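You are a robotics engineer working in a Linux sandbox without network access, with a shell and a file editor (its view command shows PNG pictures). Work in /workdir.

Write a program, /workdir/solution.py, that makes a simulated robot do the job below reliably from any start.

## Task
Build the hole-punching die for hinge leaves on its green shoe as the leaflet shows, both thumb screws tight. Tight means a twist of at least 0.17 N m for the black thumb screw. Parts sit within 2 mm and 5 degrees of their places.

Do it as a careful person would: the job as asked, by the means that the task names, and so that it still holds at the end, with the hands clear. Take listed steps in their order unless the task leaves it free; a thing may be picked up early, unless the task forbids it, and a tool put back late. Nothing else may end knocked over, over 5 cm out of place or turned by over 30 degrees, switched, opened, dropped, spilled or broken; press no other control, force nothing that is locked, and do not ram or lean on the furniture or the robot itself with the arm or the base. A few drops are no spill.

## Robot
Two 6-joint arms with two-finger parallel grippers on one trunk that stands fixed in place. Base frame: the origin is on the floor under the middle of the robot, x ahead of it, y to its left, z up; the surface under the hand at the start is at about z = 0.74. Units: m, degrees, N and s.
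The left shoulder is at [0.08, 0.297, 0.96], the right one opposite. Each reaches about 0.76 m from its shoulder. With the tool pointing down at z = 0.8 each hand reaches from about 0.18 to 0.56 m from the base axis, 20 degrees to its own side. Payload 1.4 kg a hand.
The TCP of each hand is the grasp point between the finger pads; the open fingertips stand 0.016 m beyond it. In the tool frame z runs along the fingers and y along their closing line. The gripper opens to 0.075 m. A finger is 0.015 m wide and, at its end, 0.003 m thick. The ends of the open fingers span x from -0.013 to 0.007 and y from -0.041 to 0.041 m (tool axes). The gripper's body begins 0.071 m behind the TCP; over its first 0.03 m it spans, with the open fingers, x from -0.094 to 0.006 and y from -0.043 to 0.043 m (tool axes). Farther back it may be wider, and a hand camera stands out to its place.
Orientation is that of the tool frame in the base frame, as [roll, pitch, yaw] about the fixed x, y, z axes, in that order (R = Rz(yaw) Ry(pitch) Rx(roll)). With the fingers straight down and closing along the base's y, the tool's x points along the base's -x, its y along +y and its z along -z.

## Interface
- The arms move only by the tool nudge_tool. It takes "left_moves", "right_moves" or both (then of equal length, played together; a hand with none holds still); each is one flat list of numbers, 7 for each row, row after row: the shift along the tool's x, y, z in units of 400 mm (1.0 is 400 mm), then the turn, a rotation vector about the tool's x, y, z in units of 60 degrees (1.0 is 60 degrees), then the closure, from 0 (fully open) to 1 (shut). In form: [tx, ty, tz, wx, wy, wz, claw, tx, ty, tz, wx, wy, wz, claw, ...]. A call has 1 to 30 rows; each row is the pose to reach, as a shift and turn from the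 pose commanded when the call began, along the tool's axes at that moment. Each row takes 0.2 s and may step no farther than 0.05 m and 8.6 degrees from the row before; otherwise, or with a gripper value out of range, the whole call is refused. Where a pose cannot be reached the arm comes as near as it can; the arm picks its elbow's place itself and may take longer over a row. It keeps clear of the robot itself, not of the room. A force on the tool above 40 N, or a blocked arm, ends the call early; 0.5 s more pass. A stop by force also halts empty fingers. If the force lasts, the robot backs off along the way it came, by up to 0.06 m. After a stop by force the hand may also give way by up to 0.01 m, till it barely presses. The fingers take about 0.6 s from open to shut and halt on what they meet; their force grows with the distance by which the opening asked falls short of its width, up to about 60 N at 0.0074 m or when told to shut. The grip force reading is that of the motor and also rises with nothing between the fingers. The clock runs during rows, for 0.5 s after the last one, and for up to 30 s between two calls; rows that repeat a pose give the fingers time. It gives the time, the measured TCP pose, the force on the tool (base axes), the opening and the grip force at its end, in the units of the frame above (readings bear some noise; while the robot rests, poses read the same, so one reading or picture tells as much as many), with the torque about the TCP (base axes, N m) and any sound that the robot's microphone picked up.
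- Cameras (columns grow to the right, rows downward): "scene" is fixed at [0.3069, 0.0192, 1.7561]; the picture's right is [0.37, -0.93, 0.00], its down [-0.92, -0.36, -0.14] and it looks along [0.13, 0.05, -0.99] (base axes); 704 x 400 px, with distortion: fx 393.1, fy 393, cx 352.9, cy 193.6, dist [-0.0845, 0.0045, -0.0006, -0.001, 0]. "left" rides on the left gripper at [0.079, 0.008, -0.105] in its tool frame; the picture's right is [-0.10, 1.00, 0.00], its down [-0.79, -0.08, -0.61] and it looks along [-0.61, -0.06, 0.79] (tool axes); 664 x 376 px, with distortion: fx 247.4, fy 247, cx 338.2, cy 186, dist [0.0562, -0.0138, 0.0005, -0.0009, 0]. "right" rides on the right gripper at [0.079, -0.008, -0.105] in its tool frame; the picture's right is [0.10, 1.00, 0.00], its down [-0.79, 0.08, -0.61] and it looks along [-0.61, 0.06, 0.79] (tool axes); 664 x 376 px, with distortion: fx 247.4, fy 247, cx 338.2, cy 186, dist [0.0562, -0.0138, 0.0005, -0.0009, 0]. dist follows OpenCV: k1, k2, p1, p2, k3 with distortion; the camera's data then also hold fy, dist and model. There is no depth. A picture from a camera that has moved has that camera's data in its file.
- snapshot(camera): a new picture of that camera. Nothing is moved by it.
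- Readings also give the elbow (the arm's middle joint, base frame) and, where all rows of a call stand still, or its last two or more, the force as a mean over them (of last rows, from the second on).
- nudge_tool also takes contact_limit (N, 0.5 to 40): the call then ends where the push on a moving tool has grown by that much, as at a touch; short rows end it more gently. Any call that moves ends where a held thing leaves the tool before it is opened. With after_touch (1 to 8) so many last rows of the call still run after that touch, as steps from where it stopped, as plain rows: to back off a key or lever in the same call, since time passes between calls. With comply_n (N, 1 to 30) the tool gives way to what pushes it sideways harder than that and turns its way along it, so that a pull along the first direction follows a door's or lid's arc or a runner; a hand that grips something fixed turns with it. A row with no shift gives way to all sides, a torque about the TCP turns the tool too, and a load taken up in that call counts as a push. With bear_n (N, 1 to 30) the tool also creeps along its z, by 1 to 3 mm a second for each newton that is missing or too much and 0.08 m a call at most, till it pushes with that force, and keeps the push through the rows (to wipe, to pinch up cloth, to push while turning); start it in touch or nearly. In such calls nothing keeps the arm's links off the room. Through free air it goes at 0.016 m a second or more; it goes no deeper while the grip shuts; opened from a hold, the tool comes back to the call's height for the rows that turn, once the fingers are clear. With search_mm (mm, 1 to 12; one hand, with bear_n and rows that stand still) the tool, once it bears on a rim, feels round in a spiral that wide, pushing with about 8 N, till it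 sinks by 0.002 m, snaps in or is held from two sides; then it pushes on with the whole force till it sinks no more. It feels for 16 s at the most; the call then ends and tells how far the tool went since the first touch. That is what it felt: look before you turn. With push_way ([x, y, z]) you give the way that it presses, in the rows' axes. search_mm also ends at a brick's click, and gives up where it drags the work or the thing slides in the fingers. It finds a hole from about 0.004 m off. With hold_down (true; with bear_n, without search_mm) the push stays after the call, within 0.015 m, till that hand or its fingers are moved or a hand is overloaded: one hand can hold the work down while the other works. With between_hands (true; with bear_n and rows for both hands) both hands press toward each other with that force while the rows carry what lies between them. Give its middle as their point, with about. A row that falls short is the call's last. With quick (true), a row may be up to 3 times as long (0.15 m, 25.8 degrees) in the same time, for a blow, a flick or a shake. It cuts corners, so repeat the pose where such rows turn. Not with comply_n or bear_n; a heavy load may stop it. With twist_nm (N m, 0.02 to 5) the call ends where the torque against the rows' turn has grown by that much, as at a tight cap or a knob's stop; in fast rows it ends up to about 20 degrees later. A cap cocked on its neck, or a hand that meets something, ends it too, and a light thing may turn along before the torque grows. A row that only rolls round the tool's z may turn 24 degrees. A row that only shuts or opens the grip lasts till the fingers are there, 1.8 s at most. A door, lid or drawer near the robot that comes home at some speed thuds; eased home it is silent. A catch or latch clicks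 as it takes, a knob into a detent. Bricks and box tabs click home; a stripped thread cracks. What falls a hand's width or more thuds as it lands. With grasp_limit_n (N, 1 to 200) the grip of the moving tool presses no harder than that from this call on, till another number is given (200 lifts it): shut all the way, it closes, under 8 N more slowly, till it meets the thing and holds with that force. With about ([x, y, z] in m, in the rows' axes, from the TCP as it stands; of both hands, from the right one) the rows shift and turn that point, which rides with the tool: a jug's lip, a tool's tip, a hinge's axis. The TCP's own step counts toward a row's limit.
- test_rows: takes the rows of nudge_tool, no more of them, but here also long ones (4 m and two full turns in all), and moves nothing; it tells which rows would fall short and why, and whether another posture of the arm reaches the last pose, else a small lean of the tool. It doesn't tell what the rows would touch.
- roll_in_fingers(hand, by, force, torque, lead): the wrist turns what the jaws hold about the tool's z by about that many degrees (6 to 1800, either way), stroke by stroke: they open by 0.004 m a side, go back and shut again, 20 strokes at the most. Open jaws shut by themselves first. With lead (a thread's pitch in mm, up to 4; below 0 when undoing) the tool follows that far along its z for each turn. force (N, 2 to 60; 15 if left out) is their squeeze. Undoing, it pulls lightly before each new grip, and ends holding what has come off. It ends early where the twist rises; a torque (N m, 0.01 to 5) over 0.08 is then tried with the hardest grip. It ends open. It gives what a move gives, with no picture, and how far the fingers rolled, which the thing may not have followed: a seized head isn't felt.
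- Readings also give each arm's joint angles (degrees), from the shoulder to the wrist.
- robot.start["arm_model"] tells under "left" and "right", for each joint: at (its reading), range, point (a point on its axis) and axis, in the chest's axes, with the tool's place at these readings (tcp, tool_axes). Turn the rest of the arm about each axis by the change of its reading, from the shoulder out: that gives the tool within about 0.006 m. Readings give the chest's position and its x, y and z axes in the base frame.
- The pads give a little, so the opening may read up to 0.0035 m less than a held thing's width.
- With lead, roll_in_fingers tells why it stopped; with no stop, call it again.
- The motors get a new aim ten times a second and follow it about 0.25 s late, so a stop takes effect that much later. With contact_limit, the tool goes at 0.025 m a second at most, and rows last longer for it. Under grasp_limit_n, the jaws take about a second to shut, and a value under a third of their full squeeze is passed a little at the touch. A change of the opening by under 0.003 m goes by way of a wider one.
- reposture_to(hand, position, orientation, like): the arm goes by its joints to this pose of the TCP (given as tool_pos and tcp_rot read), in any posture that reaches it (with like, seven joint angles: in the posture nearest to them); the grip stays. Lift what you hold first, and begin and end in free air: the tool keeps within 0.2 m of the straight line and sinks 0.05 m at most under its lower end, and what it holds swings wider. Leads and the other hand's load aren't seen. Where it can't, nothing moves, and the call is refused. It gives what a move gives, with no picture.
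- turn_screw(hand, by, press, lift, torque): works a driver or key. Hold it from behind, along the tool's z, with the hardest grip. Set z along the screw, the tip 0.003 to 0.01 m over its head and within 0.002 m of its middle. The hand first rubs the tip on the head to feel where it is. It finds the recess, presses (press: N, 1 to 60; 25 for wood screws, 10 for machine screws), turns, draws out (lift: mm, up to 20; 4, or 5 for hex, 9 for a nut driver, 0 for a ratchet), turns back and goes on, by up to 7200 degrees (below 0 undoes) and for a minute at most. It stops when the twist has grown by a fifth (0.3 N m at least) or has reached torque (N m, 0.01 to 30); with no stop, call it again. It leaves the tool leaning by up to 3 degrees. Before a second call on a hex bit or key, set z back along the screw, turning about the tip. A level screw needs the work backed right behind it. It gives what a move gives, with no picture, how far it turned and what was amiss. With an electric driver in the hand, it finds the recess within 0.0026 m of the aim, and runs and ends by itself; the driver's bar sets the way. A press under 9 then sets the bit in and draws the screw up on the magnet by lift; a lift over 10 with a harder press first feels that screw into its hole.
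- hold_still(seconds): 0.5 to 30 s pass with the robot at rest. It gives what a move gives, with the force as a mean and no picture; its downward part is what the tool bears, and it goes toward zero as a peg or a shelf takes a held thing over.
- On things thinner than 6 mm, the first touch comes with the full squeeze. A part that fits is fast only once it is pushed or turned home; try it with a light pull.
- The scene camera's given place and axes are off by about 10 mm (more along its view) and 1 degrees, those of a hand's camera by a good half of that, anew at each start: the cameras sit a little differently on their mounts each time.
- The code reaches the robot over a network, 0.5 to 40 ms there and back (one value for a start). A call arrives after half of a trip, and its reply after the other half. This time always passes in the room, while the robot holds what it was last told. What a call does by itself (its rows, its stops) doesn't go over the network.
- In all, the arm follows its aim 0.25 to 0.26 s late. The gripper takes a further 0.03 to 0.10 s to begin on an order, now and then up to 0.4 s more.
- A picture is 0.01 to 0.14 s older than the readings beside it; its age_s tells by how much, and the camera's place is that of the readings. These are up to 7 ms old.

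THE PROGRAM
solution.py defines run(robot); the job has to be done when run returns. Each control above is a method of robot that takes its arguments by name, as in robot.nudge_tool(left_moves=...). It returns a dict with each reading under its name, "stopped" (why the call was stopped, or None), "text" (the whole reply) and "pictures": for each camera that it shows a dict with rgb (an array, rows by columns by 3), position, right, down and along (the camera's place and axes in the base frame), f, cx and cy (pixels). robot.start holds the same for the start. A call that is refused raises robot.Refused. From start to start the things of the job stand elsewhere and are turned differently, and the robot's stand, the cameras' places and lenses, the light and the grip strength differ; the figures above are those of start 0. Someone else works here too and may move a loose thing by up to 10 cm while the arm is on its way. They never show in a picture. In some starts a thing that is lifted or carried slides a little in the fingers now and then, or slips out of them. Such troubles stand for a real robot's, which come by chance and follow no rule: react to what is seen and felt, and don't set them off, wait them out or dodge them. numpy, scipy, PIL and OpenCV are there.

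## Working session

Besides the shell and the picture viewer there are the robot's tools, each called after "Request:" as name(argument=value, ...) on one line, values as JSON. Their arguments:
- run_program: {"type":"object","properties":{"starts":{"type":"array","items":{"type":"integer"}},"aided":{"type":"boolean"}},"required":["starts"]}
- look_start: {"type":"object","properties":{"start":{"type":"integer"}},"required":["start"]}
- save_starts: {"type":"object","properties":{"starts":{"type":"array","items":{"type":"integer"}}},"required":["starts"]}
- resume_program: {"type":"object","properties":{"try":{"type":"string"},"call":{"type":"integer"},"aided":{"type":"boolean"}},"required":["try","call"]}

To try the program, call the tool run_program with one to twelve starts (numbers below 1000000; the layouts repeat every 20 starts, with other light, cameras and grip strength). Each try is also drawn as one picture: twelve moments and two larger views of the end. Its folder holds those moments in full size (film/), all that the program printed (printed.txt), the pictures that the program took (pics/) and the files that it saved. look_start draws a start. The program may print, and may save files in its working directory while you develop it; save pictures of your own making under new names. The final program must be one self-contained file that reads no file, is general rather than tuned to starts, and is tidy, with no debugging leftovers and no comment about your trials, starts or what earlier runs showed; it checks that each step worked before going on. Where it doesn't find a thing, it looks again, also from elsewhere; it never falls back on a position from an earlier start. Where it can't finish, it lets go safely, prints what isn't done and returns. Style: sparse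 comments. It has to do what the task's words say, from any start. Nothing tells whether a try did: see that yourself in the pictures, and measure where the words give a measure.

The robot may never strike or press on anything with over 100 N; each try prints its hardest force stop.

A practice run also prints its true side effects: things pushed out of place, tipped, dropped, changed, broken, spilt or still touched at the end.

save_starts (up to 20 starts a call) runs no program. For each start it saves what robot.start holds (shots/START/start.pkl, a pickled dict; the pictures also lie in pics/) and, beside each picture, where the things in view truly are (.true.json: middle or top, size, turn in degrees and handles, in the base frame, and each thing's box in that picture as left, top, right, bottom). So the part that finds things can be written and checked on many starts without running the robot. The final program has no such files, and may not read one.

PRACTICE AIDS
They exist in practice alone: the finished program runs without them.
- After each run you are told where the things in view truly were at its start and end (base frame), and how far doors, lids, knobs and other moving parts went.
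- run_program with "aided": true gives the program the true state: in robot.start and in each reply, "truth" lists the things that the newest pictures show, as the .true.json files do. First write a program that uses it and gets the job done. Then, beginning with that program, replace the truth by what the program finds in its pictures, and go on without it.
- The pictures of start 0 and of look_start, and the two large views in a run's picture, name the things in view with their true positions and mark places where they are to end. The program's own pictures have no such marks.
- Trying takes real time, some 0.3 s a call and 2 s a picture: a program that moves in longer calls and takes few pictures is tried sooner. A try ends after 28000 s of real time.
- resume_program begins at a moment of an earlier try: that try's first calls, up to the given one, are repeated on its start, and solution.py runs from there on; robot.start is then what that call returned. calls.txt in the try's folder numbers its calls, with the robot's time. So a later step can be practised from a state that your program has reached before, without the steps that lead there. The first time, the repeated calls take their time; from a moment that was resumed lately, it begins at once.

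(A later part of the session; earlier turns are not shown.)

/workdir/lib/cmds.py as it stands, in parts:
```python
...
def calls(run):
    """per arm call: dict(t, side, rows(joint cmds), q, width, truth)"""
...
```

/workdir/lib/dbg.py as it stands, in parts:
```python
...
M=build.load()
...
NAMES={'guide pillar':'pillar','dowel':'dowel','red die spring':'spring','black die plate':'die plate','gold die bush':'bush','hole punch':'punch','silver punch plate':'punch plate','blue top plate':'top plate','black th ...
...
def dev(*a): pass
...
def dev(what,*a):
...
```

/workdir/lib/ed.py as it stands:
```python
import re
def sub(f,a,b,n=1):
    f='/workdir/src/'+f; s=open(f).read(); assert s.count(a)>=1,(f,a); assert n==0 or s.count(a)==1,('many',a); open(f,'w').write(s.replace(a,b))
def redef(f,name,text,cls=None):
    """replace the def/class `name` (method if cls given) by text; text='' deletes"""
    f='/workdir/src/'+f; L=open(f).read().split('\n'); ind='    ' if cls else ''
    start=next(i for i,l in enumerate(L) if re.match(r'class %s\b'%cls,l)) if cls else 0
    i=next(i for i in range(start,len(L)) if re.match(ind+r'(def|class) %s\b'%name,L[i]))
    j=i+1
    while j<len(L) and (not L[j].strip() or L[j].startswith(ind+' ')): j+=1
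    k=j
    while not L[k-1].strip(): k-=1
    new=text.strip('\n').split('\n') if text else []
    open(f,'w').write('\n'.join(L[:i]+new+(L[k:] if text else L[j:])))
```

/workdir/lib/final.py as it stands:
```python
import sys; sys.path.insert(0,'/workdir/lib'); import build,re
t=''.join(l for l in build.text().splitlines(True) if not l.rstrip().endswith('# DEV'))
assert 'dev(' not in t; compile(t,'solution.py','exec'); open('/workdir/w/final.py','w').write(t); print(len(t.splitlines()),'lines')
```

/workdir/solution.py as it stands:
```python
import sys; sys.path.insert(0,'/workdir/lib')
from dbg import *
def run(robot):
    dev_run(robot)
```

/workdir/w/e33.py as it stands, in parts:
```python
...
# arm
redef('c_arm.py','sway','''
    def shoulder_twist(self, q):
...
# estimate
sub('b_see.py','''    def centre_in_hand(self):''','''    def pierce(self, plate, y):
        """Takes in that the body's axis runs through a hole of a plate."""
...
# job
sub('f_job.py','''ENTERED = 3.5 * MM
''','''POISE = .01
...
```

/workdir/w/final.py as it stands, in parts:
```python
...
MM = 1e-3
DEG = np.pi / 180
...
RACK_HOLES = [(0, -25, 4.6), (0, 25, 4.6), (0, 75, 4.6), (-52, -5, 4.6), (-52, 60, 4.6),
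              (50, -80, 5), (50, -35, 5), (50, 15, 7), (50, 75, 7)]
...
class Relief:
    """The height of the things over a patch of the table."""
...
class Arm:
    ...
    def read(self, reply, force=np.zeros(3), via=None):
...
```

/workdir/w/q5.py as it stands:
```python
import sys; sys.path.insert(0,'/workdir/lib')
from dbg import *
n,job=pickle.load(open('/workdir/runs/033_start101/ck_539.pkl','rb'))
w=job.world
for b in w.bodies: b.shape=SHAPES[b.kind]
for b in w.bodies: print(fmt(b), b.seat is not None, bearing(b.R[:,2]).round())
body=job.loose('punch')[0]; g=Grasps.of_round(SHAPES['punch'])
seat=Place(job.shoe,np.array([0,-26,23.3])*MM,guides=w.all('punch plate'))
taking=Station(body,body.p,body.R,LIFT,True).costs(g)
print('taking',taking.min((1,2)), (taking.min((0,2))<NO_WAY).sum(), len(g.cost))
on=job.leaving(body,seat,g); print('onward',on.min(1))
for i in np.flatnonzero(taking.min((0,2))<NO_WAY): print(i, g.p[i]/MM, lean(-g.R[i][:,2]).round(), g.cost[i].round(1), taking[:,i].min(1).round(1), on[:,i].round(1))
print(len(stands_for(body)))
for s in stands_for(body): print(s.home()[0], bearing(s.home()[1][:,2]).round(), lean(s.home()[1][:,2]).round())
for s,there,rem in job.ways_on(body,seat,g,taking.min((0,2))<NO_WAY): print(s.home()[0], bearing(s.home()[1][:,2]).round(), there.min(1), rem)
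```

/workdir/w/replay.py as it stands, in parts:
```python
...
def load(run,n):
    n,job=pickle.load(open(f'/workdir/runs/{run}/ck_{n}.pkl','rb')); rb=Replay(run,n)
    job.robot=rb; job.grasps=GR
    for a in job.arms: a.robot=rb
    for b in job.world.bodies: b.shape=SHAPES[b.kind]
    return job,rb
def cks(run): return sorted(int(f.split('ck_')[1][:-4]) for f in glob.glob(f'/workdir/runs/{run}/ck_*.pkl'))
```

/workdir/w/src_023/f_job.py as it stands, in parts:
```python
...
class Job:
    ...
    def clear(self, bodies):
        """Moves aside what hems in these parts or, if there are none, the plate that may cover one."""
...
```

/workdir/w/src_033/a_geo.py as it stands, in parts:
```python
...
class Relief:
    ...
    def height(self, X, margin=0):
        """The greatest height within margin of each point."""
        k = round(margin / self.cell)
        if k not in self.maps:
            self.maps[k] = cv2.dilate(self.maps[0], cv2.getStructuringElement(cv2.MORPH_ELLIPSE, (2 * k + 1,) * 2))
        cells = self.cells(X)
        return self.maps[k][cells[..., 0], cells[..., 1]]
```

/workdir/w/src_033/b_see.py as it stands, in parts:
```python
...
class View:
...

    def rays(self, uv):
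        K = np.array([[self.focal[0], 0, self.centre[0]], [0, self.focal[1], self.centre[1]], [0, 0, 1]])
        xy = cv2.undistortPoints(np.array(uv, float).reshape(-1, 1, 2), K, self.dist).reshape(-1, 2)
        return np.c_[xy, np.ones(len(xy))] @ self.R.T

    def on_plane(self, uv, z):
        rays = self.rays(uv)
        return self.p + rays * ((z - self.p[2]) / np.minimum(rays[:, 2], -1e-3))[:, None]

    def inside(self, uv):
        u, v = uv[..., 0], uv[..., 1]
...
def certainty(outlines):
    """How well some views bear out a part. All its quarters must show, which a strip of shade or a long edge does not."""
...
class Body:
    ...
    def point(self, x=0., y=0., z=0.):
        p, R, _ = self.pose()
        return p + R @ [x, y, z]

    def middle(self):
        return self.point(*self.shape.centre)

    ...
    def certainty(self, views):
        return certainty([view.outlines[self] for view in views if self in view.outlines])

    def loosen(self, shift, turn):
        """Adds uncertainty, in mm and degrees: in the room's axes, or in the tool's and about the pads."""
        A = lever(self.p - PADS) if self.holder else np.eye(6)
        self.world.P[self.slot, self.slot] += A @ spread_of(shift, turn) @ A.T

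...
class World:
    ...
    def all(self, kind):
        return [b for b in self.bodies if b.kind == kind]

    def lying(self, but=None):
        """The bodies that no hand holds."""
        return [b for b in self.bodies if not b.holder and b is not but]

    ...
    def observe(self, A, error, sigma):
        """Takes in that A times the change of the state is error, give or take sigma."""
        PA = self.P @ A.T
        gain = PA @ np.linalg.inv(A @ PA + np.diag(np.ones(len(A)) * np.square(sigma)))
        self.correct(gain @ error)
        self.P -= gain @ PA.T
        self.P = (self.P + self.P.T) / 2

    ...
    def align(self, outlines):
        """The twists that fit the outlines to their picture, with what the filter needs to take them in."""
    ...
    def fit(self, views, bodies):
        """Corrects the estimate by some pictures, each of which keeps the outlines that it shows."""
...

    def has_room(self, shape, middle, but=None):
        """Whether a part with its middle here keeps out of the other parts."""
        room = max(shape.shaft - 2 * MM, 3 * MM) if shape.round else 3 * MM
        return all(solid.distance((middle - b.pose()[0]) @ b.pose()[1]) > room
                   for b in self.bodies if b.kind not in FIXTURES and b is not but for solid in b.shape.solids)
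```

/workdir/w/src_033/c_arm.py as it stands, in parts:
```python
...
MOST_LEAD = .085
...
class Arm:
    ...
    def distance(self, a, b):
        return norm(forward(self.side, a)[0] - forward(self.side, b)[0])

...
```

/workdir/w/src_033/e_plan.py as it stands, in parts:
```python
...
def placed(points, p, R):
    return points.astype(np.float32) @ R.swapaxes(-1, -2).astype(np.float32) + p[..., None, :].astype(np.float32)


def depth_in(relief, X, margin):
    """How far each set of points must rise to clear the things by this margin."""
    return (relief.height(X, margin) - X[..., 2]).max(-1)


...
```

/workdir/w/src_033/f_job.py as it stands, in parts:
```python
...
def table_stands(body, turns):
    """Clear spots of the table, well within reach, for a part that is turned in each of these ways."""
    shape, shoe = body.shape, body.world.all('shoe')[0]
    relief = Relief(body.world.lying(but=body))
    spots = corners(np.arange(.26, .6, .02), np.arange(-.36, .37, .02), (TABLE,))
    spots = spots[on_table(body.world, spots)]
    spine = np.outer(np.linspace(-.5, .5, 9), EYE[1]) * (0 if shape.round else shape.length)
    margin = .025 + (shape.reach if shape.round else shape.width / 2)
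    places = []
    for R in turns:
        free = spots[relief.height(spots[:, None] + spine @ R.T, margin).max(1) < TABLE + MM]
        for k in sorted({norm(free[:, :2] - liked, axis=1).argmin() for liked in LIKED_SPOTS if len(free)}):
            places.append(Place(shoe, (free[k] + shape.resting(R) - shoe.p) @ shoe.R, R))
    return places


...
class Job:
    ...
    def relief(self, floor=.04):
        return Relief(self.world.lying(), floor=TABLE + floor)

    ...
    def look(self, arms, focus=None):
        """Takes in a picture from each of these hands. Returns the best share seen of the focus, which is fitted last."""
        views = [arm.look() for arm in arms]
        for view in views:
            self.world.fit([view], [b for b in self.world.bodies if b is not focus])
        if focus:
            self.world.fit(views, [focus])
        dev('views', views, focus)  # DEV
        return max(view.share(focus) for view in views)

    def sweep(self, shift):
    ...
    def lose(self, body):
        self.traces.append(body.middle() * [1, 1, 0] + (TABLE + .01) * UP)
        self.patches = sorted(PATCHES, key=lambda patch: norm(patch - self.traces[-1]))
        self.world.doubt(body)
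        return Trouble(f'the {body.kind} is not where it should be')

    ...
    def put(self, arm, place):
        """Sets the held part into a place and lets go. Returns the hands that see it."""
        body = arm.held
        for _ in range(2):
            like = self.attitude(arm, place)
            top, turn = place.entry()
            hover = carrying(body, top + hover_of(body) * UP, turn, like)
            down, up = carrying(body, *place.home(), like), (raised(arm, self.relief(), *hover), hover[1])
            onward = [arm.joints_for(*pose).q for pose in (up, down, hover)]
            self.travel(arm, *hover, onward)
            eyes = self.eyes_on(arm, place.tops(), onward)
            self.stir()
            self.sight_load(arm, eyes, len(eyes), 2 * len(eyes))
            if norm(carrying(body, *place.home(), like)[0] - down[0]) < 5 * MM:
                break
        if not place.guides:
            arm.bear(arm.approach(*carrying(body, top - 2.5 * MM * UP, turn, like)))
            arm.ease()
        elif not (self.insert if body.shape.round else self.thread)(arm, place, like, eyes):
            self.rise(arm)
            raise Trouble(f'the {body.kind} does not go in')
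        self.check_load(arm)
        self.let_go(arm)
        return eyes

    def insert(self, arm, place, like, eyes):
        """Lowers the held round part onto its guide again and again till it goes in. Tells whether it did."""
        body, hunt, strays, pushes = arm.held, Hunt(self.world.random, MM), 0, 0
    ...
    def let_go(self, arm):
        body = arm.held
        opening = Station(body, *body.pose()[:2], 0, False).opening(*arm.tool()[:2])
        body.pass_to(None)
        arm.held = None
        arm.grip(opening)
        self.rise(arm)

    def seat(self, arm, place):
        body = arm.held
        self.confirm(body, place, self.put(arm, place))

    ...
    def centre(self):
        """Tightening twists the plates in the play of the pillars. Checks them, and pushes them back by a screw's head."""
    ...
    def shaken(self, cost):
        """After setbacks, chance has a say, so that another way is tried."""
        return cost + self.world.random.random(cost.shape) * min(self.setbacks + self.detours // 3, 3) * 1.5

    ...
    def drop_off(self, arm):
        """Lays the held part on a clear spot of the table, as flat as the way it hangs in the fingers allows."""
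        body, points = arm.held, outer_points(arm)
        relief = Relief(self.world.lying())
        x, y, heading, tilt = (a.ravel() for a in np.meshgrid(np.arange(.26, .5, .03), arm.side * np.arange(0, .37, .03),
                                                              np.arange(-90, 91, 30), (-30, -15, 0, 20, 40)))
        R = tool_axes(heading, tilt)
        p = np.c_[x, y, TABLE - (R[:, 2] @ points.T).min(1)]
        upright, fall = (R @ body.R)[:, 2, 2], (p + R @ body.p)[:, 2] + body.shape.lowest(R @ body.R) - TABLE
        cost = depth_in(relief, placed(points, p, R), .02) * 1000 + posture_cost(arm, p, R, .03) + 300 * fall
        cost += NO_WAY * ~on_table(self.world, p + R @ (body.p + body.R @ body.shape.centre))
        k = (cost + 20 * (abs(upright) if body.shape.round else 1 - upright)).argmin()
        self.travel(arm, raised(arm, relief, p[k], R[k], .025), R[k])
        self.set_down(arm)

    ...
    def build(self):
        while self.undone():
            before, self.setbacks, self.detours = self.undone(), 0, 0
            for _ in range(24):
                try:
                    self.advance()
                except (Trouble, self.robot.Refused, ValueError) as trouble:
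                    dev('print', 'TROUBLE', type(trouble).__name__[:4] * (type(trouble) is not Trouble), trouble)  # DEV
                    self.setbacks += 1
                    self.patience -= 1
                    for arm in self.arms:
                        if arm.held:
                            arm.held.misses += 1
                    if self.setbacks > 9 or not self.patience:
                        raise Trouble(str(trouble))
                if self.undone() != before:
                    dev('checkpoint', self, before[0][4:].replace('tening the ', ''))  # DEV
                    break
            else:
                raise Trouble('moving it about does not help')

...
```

```bash
cd /workdir; cat > w/q8.py <<'E'
import sys; sys.path.insert(0,'/workdir/lib')
from dbg import *
for run in sorted(glob.glob('/workdir/runs/03[23]_*')):
    log=pickle.load(open(run+'/log.pkl','rb')); truth=None; seen=set(); out=[]
    for n,k,r in log:
        truth=r.get('truth') or truth
        if n=='note' and 'view' in k:
            v=k['view']; tp,tR=v['tool']; t=v['tag'].split('t')[-1]
            for kind,p,R in v['bodies']:
                S=SHAPES[kind]
                if kind in FIXTURES: continue
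                c=p+R@S.centre
                if norm(c-tp)<S.reach+.012 and (kind,t) not in seen and any(d[0]==kind for d in v['dots']):
                    T=[np.array(x['centre']) for x in truth or [] if NAMES.get(x['name'])==kind]
                    if not T: continue
                    b=min(T,key=lambda x:norm(x-c)); seen.add((kind,t))
                    if norm((b-c)[:2])<.025 and abs(b[2]-c[2])>.004: out.append('%s@%s:%+.0f'%(kind,t,(b[2]-c[2])/MM))
    print(run[-12:],' '.join(out))
E
python w/q8.py
```

```text
032_start100 
032_start101 
032_start102 
032_start104 bush@369:-10
032_start105 
032_start107 
032_start108 
032_start110 
032_start111 
032_start113 
032_start117 top plate@767:+15 top plate@779:+13
032_start119 
033_start100 pillar@361:-18 pillar@370:-13 pillar@375:-13 pillar@384:-13 pillar@388:-11 pillar@398:-10 pillar@408:-10 pillar@417:-11 pillar@422:-9 pillar@438:-8 pillar@442:-10 pillar@446:-10 pillar@455:-10 pillar@460:-10 pillar@469:-10 pillar@478:-10 spring@607:-11 spring@617:-10
033_start101 punch@1045:+5 punch@1124:+4 punch@1706:+7
033_start104 bush@484:+8 spring@625:-14 spring@635:-15 spring@640:-14 spring@650:-13
033_start107 
033_start110 
033_start119 
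033_start123 
033_start126 
033_start132 
033_start135 
033_start136 spring@480:-17 spring@489:-16 spring@500:-16
033_start138 
```

```bash
cd /workdir; cat > w/e34.py <<'E'
import sys; sys.path.insert(0,'/workdir/lib')
from ed import *
sub('b_see.py','''    def has_room(self, shape, middle, but=None):''','''    def follow_slide(self, body, views):
        """Seeks the ends of a held pin farther out of the fingers, as a slide along its axis leaves its flanks in place."""
        P, start, best = self.P, body.p, (max(body.certainty(views) + .15, .47), None)
        self.P = P.copy()
        body.loosen([1, .1, 1], [.2, 1, .2])
        for slide in np.arange(4, 21, 2) * MM:
            body.p = start - slide * body.R[:, 2]
            outlines = [o for view in views for o in self.outlines(view, [body])]
            if outlines:
                self.align(outlines)
                best = max(best, (certainty(outlines), body.p), key=lambda find: find[0])
        dev('print', '   slide?', body.certainty(views), best[0], best[1] is not None and norm(best[1] - start) / MM)  # DEV
        if best[1] is None:
            self.P, body.p = P, start
        else:
            body.p = best[1]
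            self.fit(views, [body])

    def has_room(self, shape, middle, but=None):''')
E
python w/e34.py
cat > w/q6.py <<'E'
import sys; sys.path.insert(0,'/workdir/w')
from replay import *
import copy
OUT=[]
oldlook=Job.look
def look(s,arms,focus=None):
    got=[]; ol=Arm.look
    def l(a): got.append(ol(a)); return got[-1]
    Arm.look=l
    try: r=oldlook(s,arms,focus)
    finally: Arm.look=ol
    if focus is not None and focus.holder and focus.shape.round and focus.shape.even and focus.certainty(got)<SURE:
        w=s.world; st=w.random.bit_generator.state; P=w.P.copy(); keep=[(b,b.p,b.R) for b in w.bodies]; E=[a.errors.copy() for a in w.arms]
        truth=next((c[2]['truth'] for c in s.robot.calls[s.robot.n-1::-1] if c[2].get('truth')),[])
        T=[np.array(x['centre']) for x in truth if NAMES.get(x['name'])==focus.kind]
        err=lambda: (min(T,key=lambda x:norm(x-focus.middle()))-focus.middle())[2]/MM if T else 99
        e0,c0,p0=err(),focus.certainty(got),focus.p; t=time.process_time()
        w.follow_slide(focus,got)
        OUT.append('%s %.0f %s n%d c %.2f -> %.2f err %.1f -> %.1f %s cpu %.2f'%(s.robot.run[-3:],s.robot.t,focus.kind,len(got),c0,focus.certainty(got),e0,err(),'ADOPT'*bool(norm(p0-focus.p)>0),time.process_time()-t))
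        for b,p,R in keep: b.p,b.R=p,R
        for a,e in zip(w.arms,E): a.errors=e
        w.P=P; w.random.bit_generator.state=st
    return r
Job.look=look
M.dev=lambda *a:None
def one(run):
    OUT.clear(); C=cks(run); labels=[l for l in open(f'/workdir/runs/{run}/out.txt') if l.startswith('[checkpoint')]
    for n,n2,l in zip(C,C[1:],labels[1:]):
        if 'plate' in l or n2-n>200 or 'screw' in l or 'punch' in l: continue
        job,rb=load(run,n); rb.calls=rb.calls[:n2]
        try: job.build()
        except Done as e:
            if str(e)!='end': print(run,l.strip(),e)
    return list(OUT)
if __name__=='__main__':
    import multiprocessing
    with multiprocessing.Pool(2) as P: R=sum(P.map(one,sys.argv[1:],1),[])
    open('/workdir/w/q6.txt','w').write('\n'.join(R)+'\n'); print(len(R))
E
time python w/q6.py $(ls runs | grep ^033_); awk '/ADOPT/ || $10<-4' w/q6.txt
```

```text
135
100 361 pillar n1 c 0.20 -> 0.20 err -17.8 -> -17.8  cpu 0.06
100 370 pillar n2 c 0.15 -> 0.61 err -13.4 -> 0.5 ADOPT cpu 0.14
100 375 pillar n2 c 0.15 -> 0.52 err -13.2 -> -0.4 ADOPT cpu 0.14
100 384 pillar n2 c 0.45 -> 0.45 err -12.5 -> -12.5  cpu 0.11
100 388 pillar n2 c 0.33 -> 0.60 err -10.7 -> -0.2 ADOPT cpu 0.13
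100 398 pillar n2 c 0.07 -> 0.07 err -9.9 -> -9.9  cpu 0.11
100 408 pillar n2 c 0.25 -> 0.55 err -10.4 -> -0.3 ADOPT cpu 0.13
100 417 pillar n2 c 0.40 -> 0.40 err -10.8 -> -10.8  cpu 0.11
100 422 pillar n2 c 0.38 -> 0.38 err -9.2 -> -9.2  cpu 0.11
100 438 pillar n2 c 0.21 -> 0.52 err -8.3 -> 0.9 ADOPT cpu 0.13
100 442 pillar n2 c 0.42 -> 0.42 err -10.3 -> -10.3  cpu 0.12
100 446 pillar n2 c 0.07 -> 0.52 err -10.1 -> -0.7 ADOPT cpu 0.13
100 455 pillar n2 c 0.08 -> 0.51 err -9.5 -> -5.8 ADOPT cpu 0.12
100 460 pillar n2 c 0.02 -> 0.51 err -10.0 -> 4.9 ADOPT cpu 0.12
100 469 pillar n2 c 0.05 -> 0.05 err -10.1 -> -10.1  cpu 0.11
100 478 pillar n2 c 0.07 -> 0.47 err -9.9 -> 0.4 ADOPT cpu 0.13
100 607 spring n2 c 0.36 -> 0.62 err -10.7 -> 0.2 ADOPT cpu 0.13
100 617 spring n2 c 0.11 -> 0.11 err -10.2 -> -10.2  cpu 0.12
104 625 spring n1 c 0.43 -> 0.43 err -14.3 -> -14.3  cpu 0.05
104 635 spring n2 c 0.36 -> 0.57 err -14.9 -> -1.1 ADOPT cpu 0.12
104 640 spring n2 c 0.02 -> 0.59 err -14.0 -> -0.5 ADOPT cpu 0.13
104 640 spring n2 c 0.02 -> 0.60 err -12.9 -> -0.5 ADOPT cpu 0.13
104 650 spring n2 c 0.18 -> 0.51 err -12.5 -> 0.0 ADOPT cpu 0.13
110 406 pillar n2 c 0.15 -> 0.53 err -0.2 -> 4.6 ADOPT cpu 0.12
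135 429 pillar n2 c 0.38 -> 0.49 err 0.7 -> 0.7 ADOPT cpu 0.15
136 480 spring n1 c 0.16 -> 0.50 err -16.7 -> 2.4 ADOPT cpu 0.06
136 489 spring n2 c 0.16 -> 0.51 err -16.0 -> 0.5 ADOPT cpu 0.11
136 500 spring n2 c 0.21 -> 0.59 err -16.3 -> -0.2 ADOPT cpu 0.12
real	2m12.819s
user	4m9.879s
sys	0m0.880s
```

```bash
cd /workdir; cat > w/e35.py <<'E'
import sys; sys.path.insert(0,'/workdir/lib')
from ed import *
sub('b_see.py','np.arange(4, 21, 2) * MM','np.arange(4, 23, 2) * MM')
sub('f_job.py','''            self.world.fit(views, [focus])
        dev('views', views, focus)  # DEV''','''            self.world.fit(views, [focus])
            if focus.holder and focus.shape.round and focus.shape.even and focus.certainty(views) < SURE:
                self.world.follow_slide(focus, views)
        dev('views', views, focus)  # DEV''')
E
python w/e35.py; awk '$1>=150 && $1<=330' runs/033_start101/out.txt | grep -v "  look" | cut -c1-175 | head -70
```

```text
 161    landed [-1.4  1.6 -0.0] 1.87 aim [ 0.0  0.0  0.0] trim [-0.5  0.1  0.0]
 164    landed [ 0.5 -1.2 -0.0] 0.10 aim [ 0.0  0.0  0.0] trim [ 0.1 -0.5  0.0]
 165    pressed [-1.5 -1.9 -0.0] 11.33 [ 0.4  0.1  1.9]
 168    pushed [-0.4 -0.3  0.3] [-0.7  0.4 10.7]
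 169    seen [-0.2 -0.2 -0.0] 15.15
 172    left at [-0.0 -0.2 -0.1] 0.90
 172 TAKE die plate [ 0.402 -0.191  0.758] lean 0.2 arm 1 cost 11.91 1.56 tilt 30.17
 180    lower [ 0.3 -0.1 -0.3]
 181    grip 39.60
 183  PUT cost 2.55 True foot [-0.   0.1 21.1] axis [30.2  0.1] sd [0.2 0.1 0.2]
 201    poised [ 1.0 -1.6  0.1] -6.92 cocked 0.42 trim [ 0.2 -0.1 -0.3  0.2  0.1  0.2] tops [  0.2  46.2   0.7 -46.3]
 205    poised [ 1.0 -0.4 -0.3] -16.74 cocked 0.85 trim [ 0.2  0.2 -0.3  0.3  0.1  0.1] tops [  0.2  46.2   0.7 -46.3]
 208    poised [ 1.0  0.0 -0.4] -8.95 cocked 0.39 trim [ 0.2  0.3 -0.5  0.5 -0.1 -0.0] tops [  0.2  46.2   0.7 -46.3]
 212    poised [-1.2  0.6  0.0] -10.01 cocked 0.46 trim [ 0.2  0.3 -0.6  0.5 -0.1 -0.1] tops [  0.2  46.2   0.7 -46.3]
 216    poised [-1.8 -0.8  0.1] -11.88 cocked 0.43 trim [ 0.1  0.4 -0.7  0.5 -0.1 -0.0] tops [  0.2  46.2   0.7 -46.3]
 219    poised [-1.0 -0.3  0.1] -12.69 cocked 0.45 trim [ 0.1  0.5 -0.6  0.3 -0.1 -0.0] tops [  0.2  46.2   0.7 -46.3]
 220    landed [-1.4  0.0  0.2] 2.09 aim [ 0.0  0.0  0.0]
 222    pressed [-0.6  0.8  0.1] 2.05 [ 0.950  0.600  0.750]
 224    pressed [-0.8  1.1  0.2] 2.60 [-4.8 -3.6  1.7]
 225    pressed [-0.6  1.8  0.2] 6.10 [ 1.9  0.9  3.0]
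 225    ends 4.90 3.74
 232    poised [ 0.4 -0.2 -0.4] -7.11 cocked 0.44 trim [ 0.0  0.1 -0.5  0.5 -0.0 -0.3] tops [  0.4  46.6   0.7 -45.8]
 236    poised [ 3.0  0.7  0.0] -5.57 cocked 0.52 trim [ 0.1 -0.2 -0.1  0.5 -0.0 -0.1] tops [  0.4  46.6   0.7 -45.8]
 239    poised [-0.4 -1.2  0.1] -11.14 cocked 0.40 trim [ 0.2 -0.3  0.1  0.3 -0.0 -0.1] tops [  0.4  46.6   0.7 -45.8]
 242    poised [ 1.3 -2.0  0.1] -8.49 cocked 0.58 trim [ 0.3 -0.3 -0.0  0.3  0.1  0.0] tops [  0.4  46.6   0.7 -45.8]
 246    poised [-2.0 -0.1 -0.1] -1.00 cocked 0.04 trim [ 0.2 -0.2 -0.2  0.5  0.1 -0.0] tops [  0.4  46.6   0.7 -45.8]
 249    poised [ 1.4  1.2  0.0] -0.29 cocked 0.01 trim [ 0.2 -0.4 -0.0  0.4  0.0 -0.0] tops [  0.4  46.6   0.7 -45.8]
 252    poised [-2.2 -2.5  0.0] 2.10 cocked 0.25 trim [ 0.2 -0.5 -0.2  0.5  0.1  0.0] tops [  0.4  46.6   0.7 -45.8]
 252    landed [-2.4 -2.7  0.1] 2.10 aim [ 0.3  0.2  0.0]
 254    pressed [ 1.3  1.0  0.1] -8.37 [-5.4 -3.9 -3.6]
 255    pressed [-1.1 -1.1  0.1] -7.04 [-6.8 -4.9 -3.2]
 257    pressed [-2.9 -2.8  0.1] -3.28 [-0.7 -0.7 -2.5]
 261 TROUBLE  the hand has met something
 261  PUT cost 24.07 [ 0.403 -0.197  0.759] foot [-0.5  0.1 20.7] axis [25.7 -0.1] sd [0.1 0.1 0.2]
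 287 TAKE die plate [ 0.404 -0.198  0.758] lean 0.4 arm 1 cost 13.37 1.58 tilt 29.87
 294    lower [-0.5 -0.8  0.5]
 296    grip 39.70
 298  PUT cost 2.63 True foot [-1.1  0.1 23.2] axis [30.1 -0.1] sd [0.2 0.1 0.2]
 315    poised [ 0.4 -1.2 -0.3] -10.98 cocked 0.46 trim [ 0.0  0.2 -0.2  0.2 -0.1 -0.1] tops [  0.1  46.1   0.2 -46.1]
 319    poised [-3.0 -1.8  0.2] -4.98 cocked 0.11 trim [ 0.1  0.2 -0.6  0.1  0.0 -0.0] tops [  0.1  46.1   0.2 -46.1]
 322    poised [ 1.0 -0.8 -0.0] -16.84 cocked 0.94 trim [ 0.1  0.4 -0.6  0.1  0.1  0.0] tops [  0.1  46.1   0.2 -46.1]
 326    poised [ 1.8 -0.0 -0.1] -13.06 cocked 0.73 trim [ 0.2  0.4 -0.4 -0.0  0.1  0.0] tops [  0.1  46.1   0.2 -46.1]
 329    poised [ 1.1 -0.5 -0.0] -3.83 cocked 0.21 trim [ 0.2  0.2 -0.3 -0.1  0.2  0.1] tops [  0.1  46.1   0.2 -46.1]
```

```bash
cd /workdir; for r in runs/033_*; do echo $r $(grep -c poised $r/out.txt) $(grep -c TROUBLE $r/out.txt) $(grep END $r/out.txt); grep -B3 "met something" $r/out.txt | cut -c1-150; done
```

```text
runs/033_start100 25 1 END t=1681 cpu=59 real=2839 mem=235
runs/033_start101 38 8 END t=2684 cpu=120 real=3648 mem=314
 254    pressed [ 1.3  1.0  0.1] -8.37 [-5.4 -3.9 -3.6]
 255    pressed [-1.1 -1.1  0.1] -7.04 [-6.8 -4.9 -3.2]
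 257    pressed [-2.9 -2.8  0.1] -3.28 [-0.7 -0.7 -2.5]
 261 TROUBLE  the hand has met something
--
 709    grip 41.70
 711    look [0.60] foot [ 4.9  0.1 16.4] axis [37.9 -0.4] sd [0.1 0.1 0.2]
 711  PUT cost 2.80 True foot [ 4.9  0.1 16.4] axis [37.9 -0.4] sd [0.1 0.1 0.2]
 718 TROUBLE  the hand has met something
runs/033_start104 27 3 END t=1902 cpu=73 real=2841 mem=223
 748    pressed [-1.2  0.4  0.1] 9.73 [-3.9 -1.3  0.3]
 748    look [0.77 0.69] foot [-5.5 -0.  16.4] axis [-16.3  -0. ] sd [0.1 0.1 0.2]
 748    ends 8.87 7.86
 754 TROUBLE  the hand has met something
runs/033_start107 17 0 END t=1686 cpu=68 real=2758 mem=221
runs/033_start110 20 1 END t=1708 cpu=66 real=2721 mem=227
runs/033_start119 22 1 END t=1976 cpu=84 real=2993 mem=249
runs/033_start123 8 1 END t=1572 cpu=56 real=2625 mem=228
runs/033_start126 8 1 END t=1610 cpu=57 real=2542 mem=203
runs/033_start132 10 0 END t=1492 cpu=55 real=2459 mem=221
runs/033_start135 15 1 END t=1648 cpu=57 real=2602 mem=219
runs/033_start136 10 1 END t=1666 cpu=60 real=2763 mem=231
runs/033_start138 8 0 END t=1775 cpu=74 real=2774 mem=216
```

```bash
cd /workdir; cat > w/e36.py <<'E'
import sys; sys.path.insert(0,'/workdir/lib')
from ed import *
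sub('f_job.py','''    margin = .025 + (shape.reach if shape.round else shape.width / 2)
    places = []
    for R in turns:
        free = spots[relief.height(spots[:, None] + spine @ R.T, margin).max(1) < TABLE + MM]
''','''    half = shape.reach if shape.round else shape.width / 2
    places = []
    for R in turns:
        roomy, narrow = (spots[relief.height(spots[:, None] + spine @ R.T, half + gap).max(1) < TABLE + MM] for gap in (.025, .01))
        free = roomy if len(roomy) > 2 else narrow
''')
sub('f_job.py','''        k = (cost + 20 * (abs(upright) if body.shape.round else 1 - upright)).argmin()
''','''        k = (self.shaken(cost) + 20 * (abs(upright) if body.shape.round else 1 - upright)).argmin()
''')
sub('f_job.py','''        self.let_go(arm)
        self.lose(body)

    def loose''','''        self.let_go(arm)
        self.lose(body)
        self.world.doubts = [(kind, middle) for kind, middle in self.world.doubts if norm(middle - body.middle()) > .04]

    def loose''')
E
python w/e36.py; sed -i 's/^w=job.world/w=job.world; job.grasps={k:(Grasps.of_round if SHAPES[k].round else Grasps.of_plate)(SHAPES[k]) for k,*_ in STEPS}/' w/q5.py; sed -i '/^for i in np.flatnonzero/d; /^for s in stands_for/d; /^for b in w.bodies: print/d' w/q5.py; time python w/q5.py
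```

```text
taking [   0.164 1000.   ] 28 542
onward [3.825 4.782]
39
[0.36  0.22  0.743] -0.0 [ 2.601 10.399] 19.830326914427474
[ 0.38  -0.06   0.743] -0.0 [3.267 2.805] 1013.8254609251738
[0.38  0.    0.743] -0.0 [3.184 3.159] 1013.8254609251738
[0.38  0.2   0.743] -0.0 [ 2.696 10.81 ] 1013.8254609251738
[0.366 0.206 0.743] 45.0 [3.227 6.868] 1013.8254609251738
[ 0.386 -0.074  0.743] 45.0 [3.944 2.699] 1013.8254609251738
[ 0.386 -0.014  0.743] 45.0 [3.562 2.733] 1013.8254609251738
[0.386 0.186 0.743] 45.0 [2.969 5.833] 1013.8254609251738
[0.38  0.2   0.743] 90.0 [4.12  7.364] 24.589950095867877
[ 0.4   -0.08   0.743] 90.0 [1002.56    2.91] 19.308686625137234
[ 0.4   -0.02   0.743] 90.0 [1002.56     2.902] 1013.8254609251738
[0.4   0.18  0.743] 90.0 [3.815 7.052] 1013.8254609251738
[ 0.414 -0.074  0.743] 135.0 [1002.56     3.898] 1013.8254609251738
[ 0.414 -0.014  0.743] 135.0 [1002.56     3.621] 21.540296702734715
[0.394 0.234 0.743] -135.0 [   7.598 1002.56 ] 20.467497043789045
[ 0.414 -0.046  0.743] -135.0 [   5.194 1002.56 ] 1013.8254609251738
[0.414 0.014 0.743] -135.0 [   3.571 1002.56 ] 1013.8254609251738
[0.38  0.24  0.743] -90.0 [   3.154 1002.56 ] 1013.8254609251738
[ 0.4   -0.04   0.743] -90.0 [   3.272 1002.56 ] 23.151427135980644
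[0.4   0.02  0.743] -90.0 [   2.875 1002.56 ] 1013.8254609251738
[0.4   0.22  0.743] -90.0 [   5.259 1002.56 ] 1013.8254609251738
[0.366 0.234 0.743] -45.0 [   2.666 1002.56 ] 1013.8254609251738
[ 0.386 -0.046  0.743] -45.0 [3.07  3.227] 22.154716959246677
[0.386 0.014 0.743] -45.0 [2.619 3.351] 1013.8254609251738
[0.386 0.214 0.743] -45.0 [   2.766 1002.56 ] 1013.8254609251738
real	0m2.427s
user	0m2.311s
sys	0m0.061s
```

```bash
cd /workdir; python lib/final.py; cat > w/unused.py <<'E'
import ast,collections,re
t=open('/workdir/w/final.py').read(); T=ast.parse(t)
load=collections.Counter(); store=collections.Counter()
for n in ast.walk(T):
    if isinstance(n,ast.Name): (load if isinstance(n.ctx,ast.Load) else store)[n.id]+=1
    if isinstance(n,ast.Attribute): (load if isinstance(n.ctx,ast.Load) else store)[n.attr]+=1
    if isinstance(n,(ast.FunctionDef,ast.ClassDef)): store[n.name]+=1
print('never read',[k for k in store if not load[k]])
for f in ast.walk(T):
    if isinstance(f,ast.FunctionDef):
        L={n.id for n in ast.walk(f) if isinstance(n,ast.Name) and isinstance(n.ctx,ast.Load)}
        S={n.id for n in ast.walk(f) if isinstance(n,ast.Name) and isinstance(n.ctx,ast.Store)}|{a.arg for a in f.args.args}
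        u=S-L-{'_','self'}
        if u: print(f.name,u)
print('long',sum(len(l)>130 for l in t.splitlines()),max(map(len,t.splitlines())))
print([l for l in t.splitlines() if 'print(' in l])
E
python w/unused.py; time LAY=punch python w/mock.py 1 18 4 7 | cut -c1-420
```

```text
2726 lines
never read ['run', 'on_plane', 'GAIN', '_']
edges {'eye'}
quarters {'steps', 'eye'}
long 14 148
["                    print(f'The {arm.name} hand: {trouble}.')", "        print('The die is built and both screws are tight.')", '        print(f\'Stopped: {trouble}. Not done: {", ".join(job.undone())}.\')']
 1 OK sim804 cpu27 doL:1>0 doL:1>1 diPR:13>3 buL:4>0 buL:5>1 buL:6>0 piL:1>0 piL:1>1 spL:1>0 spL:2>1 puPR:8>3 puL:5>0 puR:10>stand(0.41,-0.05) puR:10>4 puL:24>stand(0.39,0.01) puL:24>stand(0.39,0.01) puR:10>4 toPL:3>1 scL:2>0 scL:6>2 swingL:12/7 swingL:12/8
18 OK sim746 cpu22 doL:1>0 doL:1>1 diPR:3>0 buL:3>0 buL:3>0 buL:3>1 piL:1>0 piL:2>1 spL:1>0 spR:2>1 puPR:3>0 puL:4>0 puL:4>0 puL:24>stand(0.33,0.25) puL:4>0 toPR:2>1 scL:2>0 scR:3>0 swingL:12/7 swingR:12/7
 4 OK sim729 cpu16 doL:3>2 doL:5>3 diPR:6>2 buR:3>0 buR:5>1 buR:12>2 piL:2>1 piL:6>3 spR:3>1 spR:1>1 puPR:6>3 puR:5>1 puL:6>2 puL:10>5 toPR:6>3 scR:3>1 scL:6>3 swingR:12/8 swingR:12/10
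 7 OK sim761 cpu21 doL:1>0 doL:1>0 diPR:6>1 buL:3>0 buL:3>0 buR:3>0 piL:1>0 piL:1>1 spL:1>0 spL:2>1 puPR:4>1 puL:4>0 puL:4>0 puL:11>4 toPR:30>stand(0.36,-0.24) toPR:3>1 scL:2>0 scL:4>2 swingR:12/8 swingL:12/7
real	0m47.838s
user	1m25.369s
sys	0m0.124s
```

```bash
cd /workdir; cat > w/e37.py <<'E'
import sys; sys.path.insert(0,'/workdir/lib')
from ed import *
sub('b_see.py','''    def on_plane(self, uv, z):
        rays = self.rays(uv)
        return self.p + rays * ((z - self.p[2]) / np.minimum(rays[:, 2], -1e-3))[:, None]

''','')
sub('b_see.py','''    def rays(self, uv):
        K = np.array([[self.focal[0], 0, self.centre[0]], [0, self.focal[1], self.centre[1]], [0, 0, 1]])
        xy = cv2.undistortPoints(np.array(uv, float).reshape(-1, 1, 2), K, self.dist).reshape(-1, 2)
        return np.c_[xy, np.ones(len(xy))] @ self.R.T

''','')
sub('f_job.py','''                    self.setbacks += 1
                    self.patience -= 1
''','''                    print(f'Setback with {before[0]}: {trouble}.')
                    self.setbacks += 1
                    self.patience -= 1
''')
E
grep -n "\.rays(" src/*.py; python w/e37.py; python lib/final.py; python w/unused.py; grep -n "for end in range\|^ *for .*:$" w/final.py | wc -l; python - <<'E'
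import re
L=open('/workdir/w/final.py').read().splitlines()
for i,l in enumerate(L):
    if '#' in l or len(l)>132: print(i+1,l)
E
```

```text
src/b_see.py:65:        rays = self.rays(uv)
2718 lines
never read ['run', 'GAIN', '_']
edges {'eye'}
quarters {'eye', 'steps'}
long 14 148
["                    print(f'Setback with {before[0]}: {trouble}.')", "                    print(f'The {arm.name} hand: {trouble}.')", "        print('The die is built and both screws are tight.')", '        print(f\'Stopped: {trouble}. Not done: {", ".join(job.undone())}.\')']
106
19 # ---------------------------------------------------------------- geometry
92 # ---------------------------------------------------------------- kinematics
147 # ---------------------------------------------------------------- shapes
341 # One finger in mm, y outward from its pad.
388 # ---------------------------------------------------------------- pictures
575 # ---------------------------------------------------------------- estimate
657         self.world.observe(A, -np.r_[(self.p + r)[1], axes[:, 1]], [.15 * MM + .005 * wedged] + [.3 * DEG + .6 * wedged] * len(axes))
741             for chosen, margin in ((near & (owner == id(body)), -.2 * MM), (near & (owner != id(body)), .6 * MM * body.shape.round - .1 * MM)):
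825 # ---------------------------------------------------------------- arms
827 # The errors of an arm: of its joints (fixed, under its weight, under a load, backlash, scale, unruly), its base and its camera.
836 # A joint trails its command by friction, friction under load, an offset and sag under load.
838 LEAD_SIGMA = np.array([[.1, 0, .05, 0], [.3, .04, .2, .04], [.2, .05, .2, .05], [.2, .1, .2, .2], [.15, .1, .1, .2], [.15, .1, .1, .2]])
878     # What is known about the pose
1004     # Motion
1137         more = np.clip((MOST_LEAD - self.distance(self.command, self.state.q)) / self.distance(self.command + change, self.command), 0, more)
1163 # ---------------------------------------------------------------- finding things
1165 # The two colour differences of each kind, and how far they stray.
1178     return [np.array([x * MM, y * MM, -RACK_DEPTH]) for x, y, r in RACK_HOLES if 0 < r * MM - shape.shaft < 1.1 * MM and shape.height > .03]
1427 # ---------------------------------------------------------------- planning
1625     cost = sum(np.maximum(depth_in(relief, placed(outer_points(arm), p + t * shifts, R), t * 12 * MM) + 4 * MM, 0) for t in (.25, .5, 1))
1691 # ---------------------------------------------------------------- the job
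1693 # Kind, its places along the shoe (mm), the height of its foot there (mm), and the kind that guides it in.
1697 # Poses of the left hand (point, heading, tilt); the right hand's are their mirror images.
1856     # Going about
1922     # Seeing
2006             leads = [(value, k, at) for value, k, at in self.leads if value > least and k in wanted and self.world.has_room(SHAPES[k], at)]
2094     # Taking
2134     # Putting
2185             # A part that jams time after time is held askew, and slides home once it is let go.
2213                 # Lifted as it is, the plate might wedge on its guide.
2280         plates = {body: [b for b in self.riders(body.kind, body.seat) if not b.shape.round] for body in self.world.bodies if body.seat}
2370     # Tightening
2420         """Turns the gripped screw a little at a time, so that the fingers slip only briefly. Returns where it ends, and the twist."""
2487     # Planning
2622         room = lambda b: -depth_in(Relief(self.world.lying(but=b)), placed(b.shape.lines[b.shape.lines[:, 2] == 0, :3], b.p, b.R)[:, None], 0).min()
2676         slack = [f'tightening the screw at {b.seat.point[1] / MM:.0f} mm' for b in self.world.all('screw') if b.seat and not b.tight]
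```

```bash
cd /workdir; cat > w/e38.py <<'E'
import sys; sys.path.insert(0,'/workdir/lib')
from ed import *
sub('b_see.py','''        self.world.observe(A, -np.r_[(self.p + r)[1], axes[:, 1]], [.15 * MM + .005 * wedged] + [.3 * DEG + .6 * wedged] * len(axes))
''','''        sigma = [.15 * MM + .005 * wedged] + [.3 * DEG + .6 * wedged] * len(axes)
        self.world.observe(A, -np.r_[(self.p + r)[1], axes[:, 1]], sigma)
''')
sub('b_see.py','''            for chosen, margin in ((near & (owner == id(body)), -.2 * MM), (near & (owner != id(body)), .6 * MM * body.shape.round - .1 * MM)):
''','''            own = owner == id(body)
            for chosen, margin in ((near & own, -.2 * MM), (near & ~own, .6 * MM * body.shape.round - .1 * MM)):
''')
sub('c_arm.py','''[.2, .05, .2, .05], [.2, .1, .2, .2], [.15, .1, .1, .2], [.15, .1, .1, .2]])''','''[.2, .05, .2, .05],
                       [.2, .1, .2, .2], [.15, .1, .1, .2], [.15, .1, .1, .2]])''')
sub('c_arm.py','''        more = np.clip((MOST_LEAD - self.distance(self.command, self.state.q)) / self.distance(self.command + change, self.command), 0, more)
''','''        room = MOST_LEAD - self.distance(self.command, self.state.q)
        more = np.clip(room / self.distance(self.command + change, self.command), 0, more)
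''')
sub('d_find.py','''for x, y, r in RACK_HOLES if 0 < r * MM''','''for x, y, r in RACK_HOLES
            if 0 < r * MM''')
sub('e_plan.py''',''' + 4 * MM, 0) for t in (.25, .5, 1))''',''' + 4 * MM, 0)
               for t in (.25, .5, 1))''')
sub('f_job.py','''for value, k, at in self.leads if value > least''','''for value, k, at in self.leads
                     if value > least''')
sub('f_job.py','''if not b.shape.round] for body in self.world.bodies if body.seat}''','''if not b.shape.round]
                  for body in self.world.bodies if body.seat}''')
sub('f_job.py','''"""Turns the gripped screw a little at a time, so that the fingers slip only briefly. Returns where it ends, and the twist."""''','''"""Turns the gripped screw in steps, so that the fingers slip only briefly. Returns where it ends, and the twist."""''')
sub('f_job.py','''        room = lambda b: -depth_in(Relief(self.world.lying(but=b)), placed(b.shape.lines[b.shape.lines[:, 2] == 0, :3], b.p, b.R)[:, None], 0).min()
''','''        underside = lambda b: placed(b.shape.lines[b.shape.lines[:, 2] == 0, :3], b.p, b.R)
        room = lambda b: -depth_in(Relief(self.world.lying(but=b)), underside(b)[:, None], 0).min()
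''')
sub('f_job.py','''        slack = [f'tightening the screw at {b.seat.point[1] / MM:.0f} mm' for b in self.world.all('screw') if b.seat and not b.tight]
''','''        slack = [f'tightening the screw at {b.seat.point[1] / MM:.0f} mm'
                 for b in self.world.all('screw') if b.seat and not b.tight]
''')
E
python w/e38.py; python lib/final.py; python w/unused.py | head -4; cat > w/q9.py <<'E'
import sys; sys.path.insert(0,'/workdir/w')
from replay import *
def d(what,*a):
    if what=='print' and ('slide' in a[0] or 'TROUBLE' in a[0]): print(rb.t,' '.join(map(fmt,a)))
M.dev=d
run='033_start107'; job,rb=load(run,cks(run)[0])
try: job.build(); print('built',rb.n,len(rb.calls))
except Done as e: print(e,rb.t)
E
time python w/q9.py
```

```text
2728 lines
never read ['run', 'GAIN', '_']
edges {'eye'}
quarters {'eye', 'steps'}
long 3 132
109.3    slide? 0.42 0.57 False
117.9    slide? 0 0.47 False
117.9    slide? 0 0.47 False
148.9    slide? 0.43 0.58 False
169.0    slide? 0 0.47 False
169.0    slide? 0 0.47 False
286.9    slide? 0.38 0.53 False
350.6    slide? 0.42 0.57 False
411.9    slide? 0.46 0.61 False
482.9    slide? 0.38 0.53 False
555.1    slide? 0.46 0.61 False
built 971 974
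real	0m45.013s
user	0m44.268s
sys	0m0.232s
```

```bash
cd /workdir; cp -r src w/src_034; cp w/final.py solution.py; cp w/final.py w/final_034.py; grep -c "dev(\|open(\|pickle" solution.py; df -h /workdir | tail -1
```

```text
0
/dev/vda        252G  5.7G   76G   7% /
```

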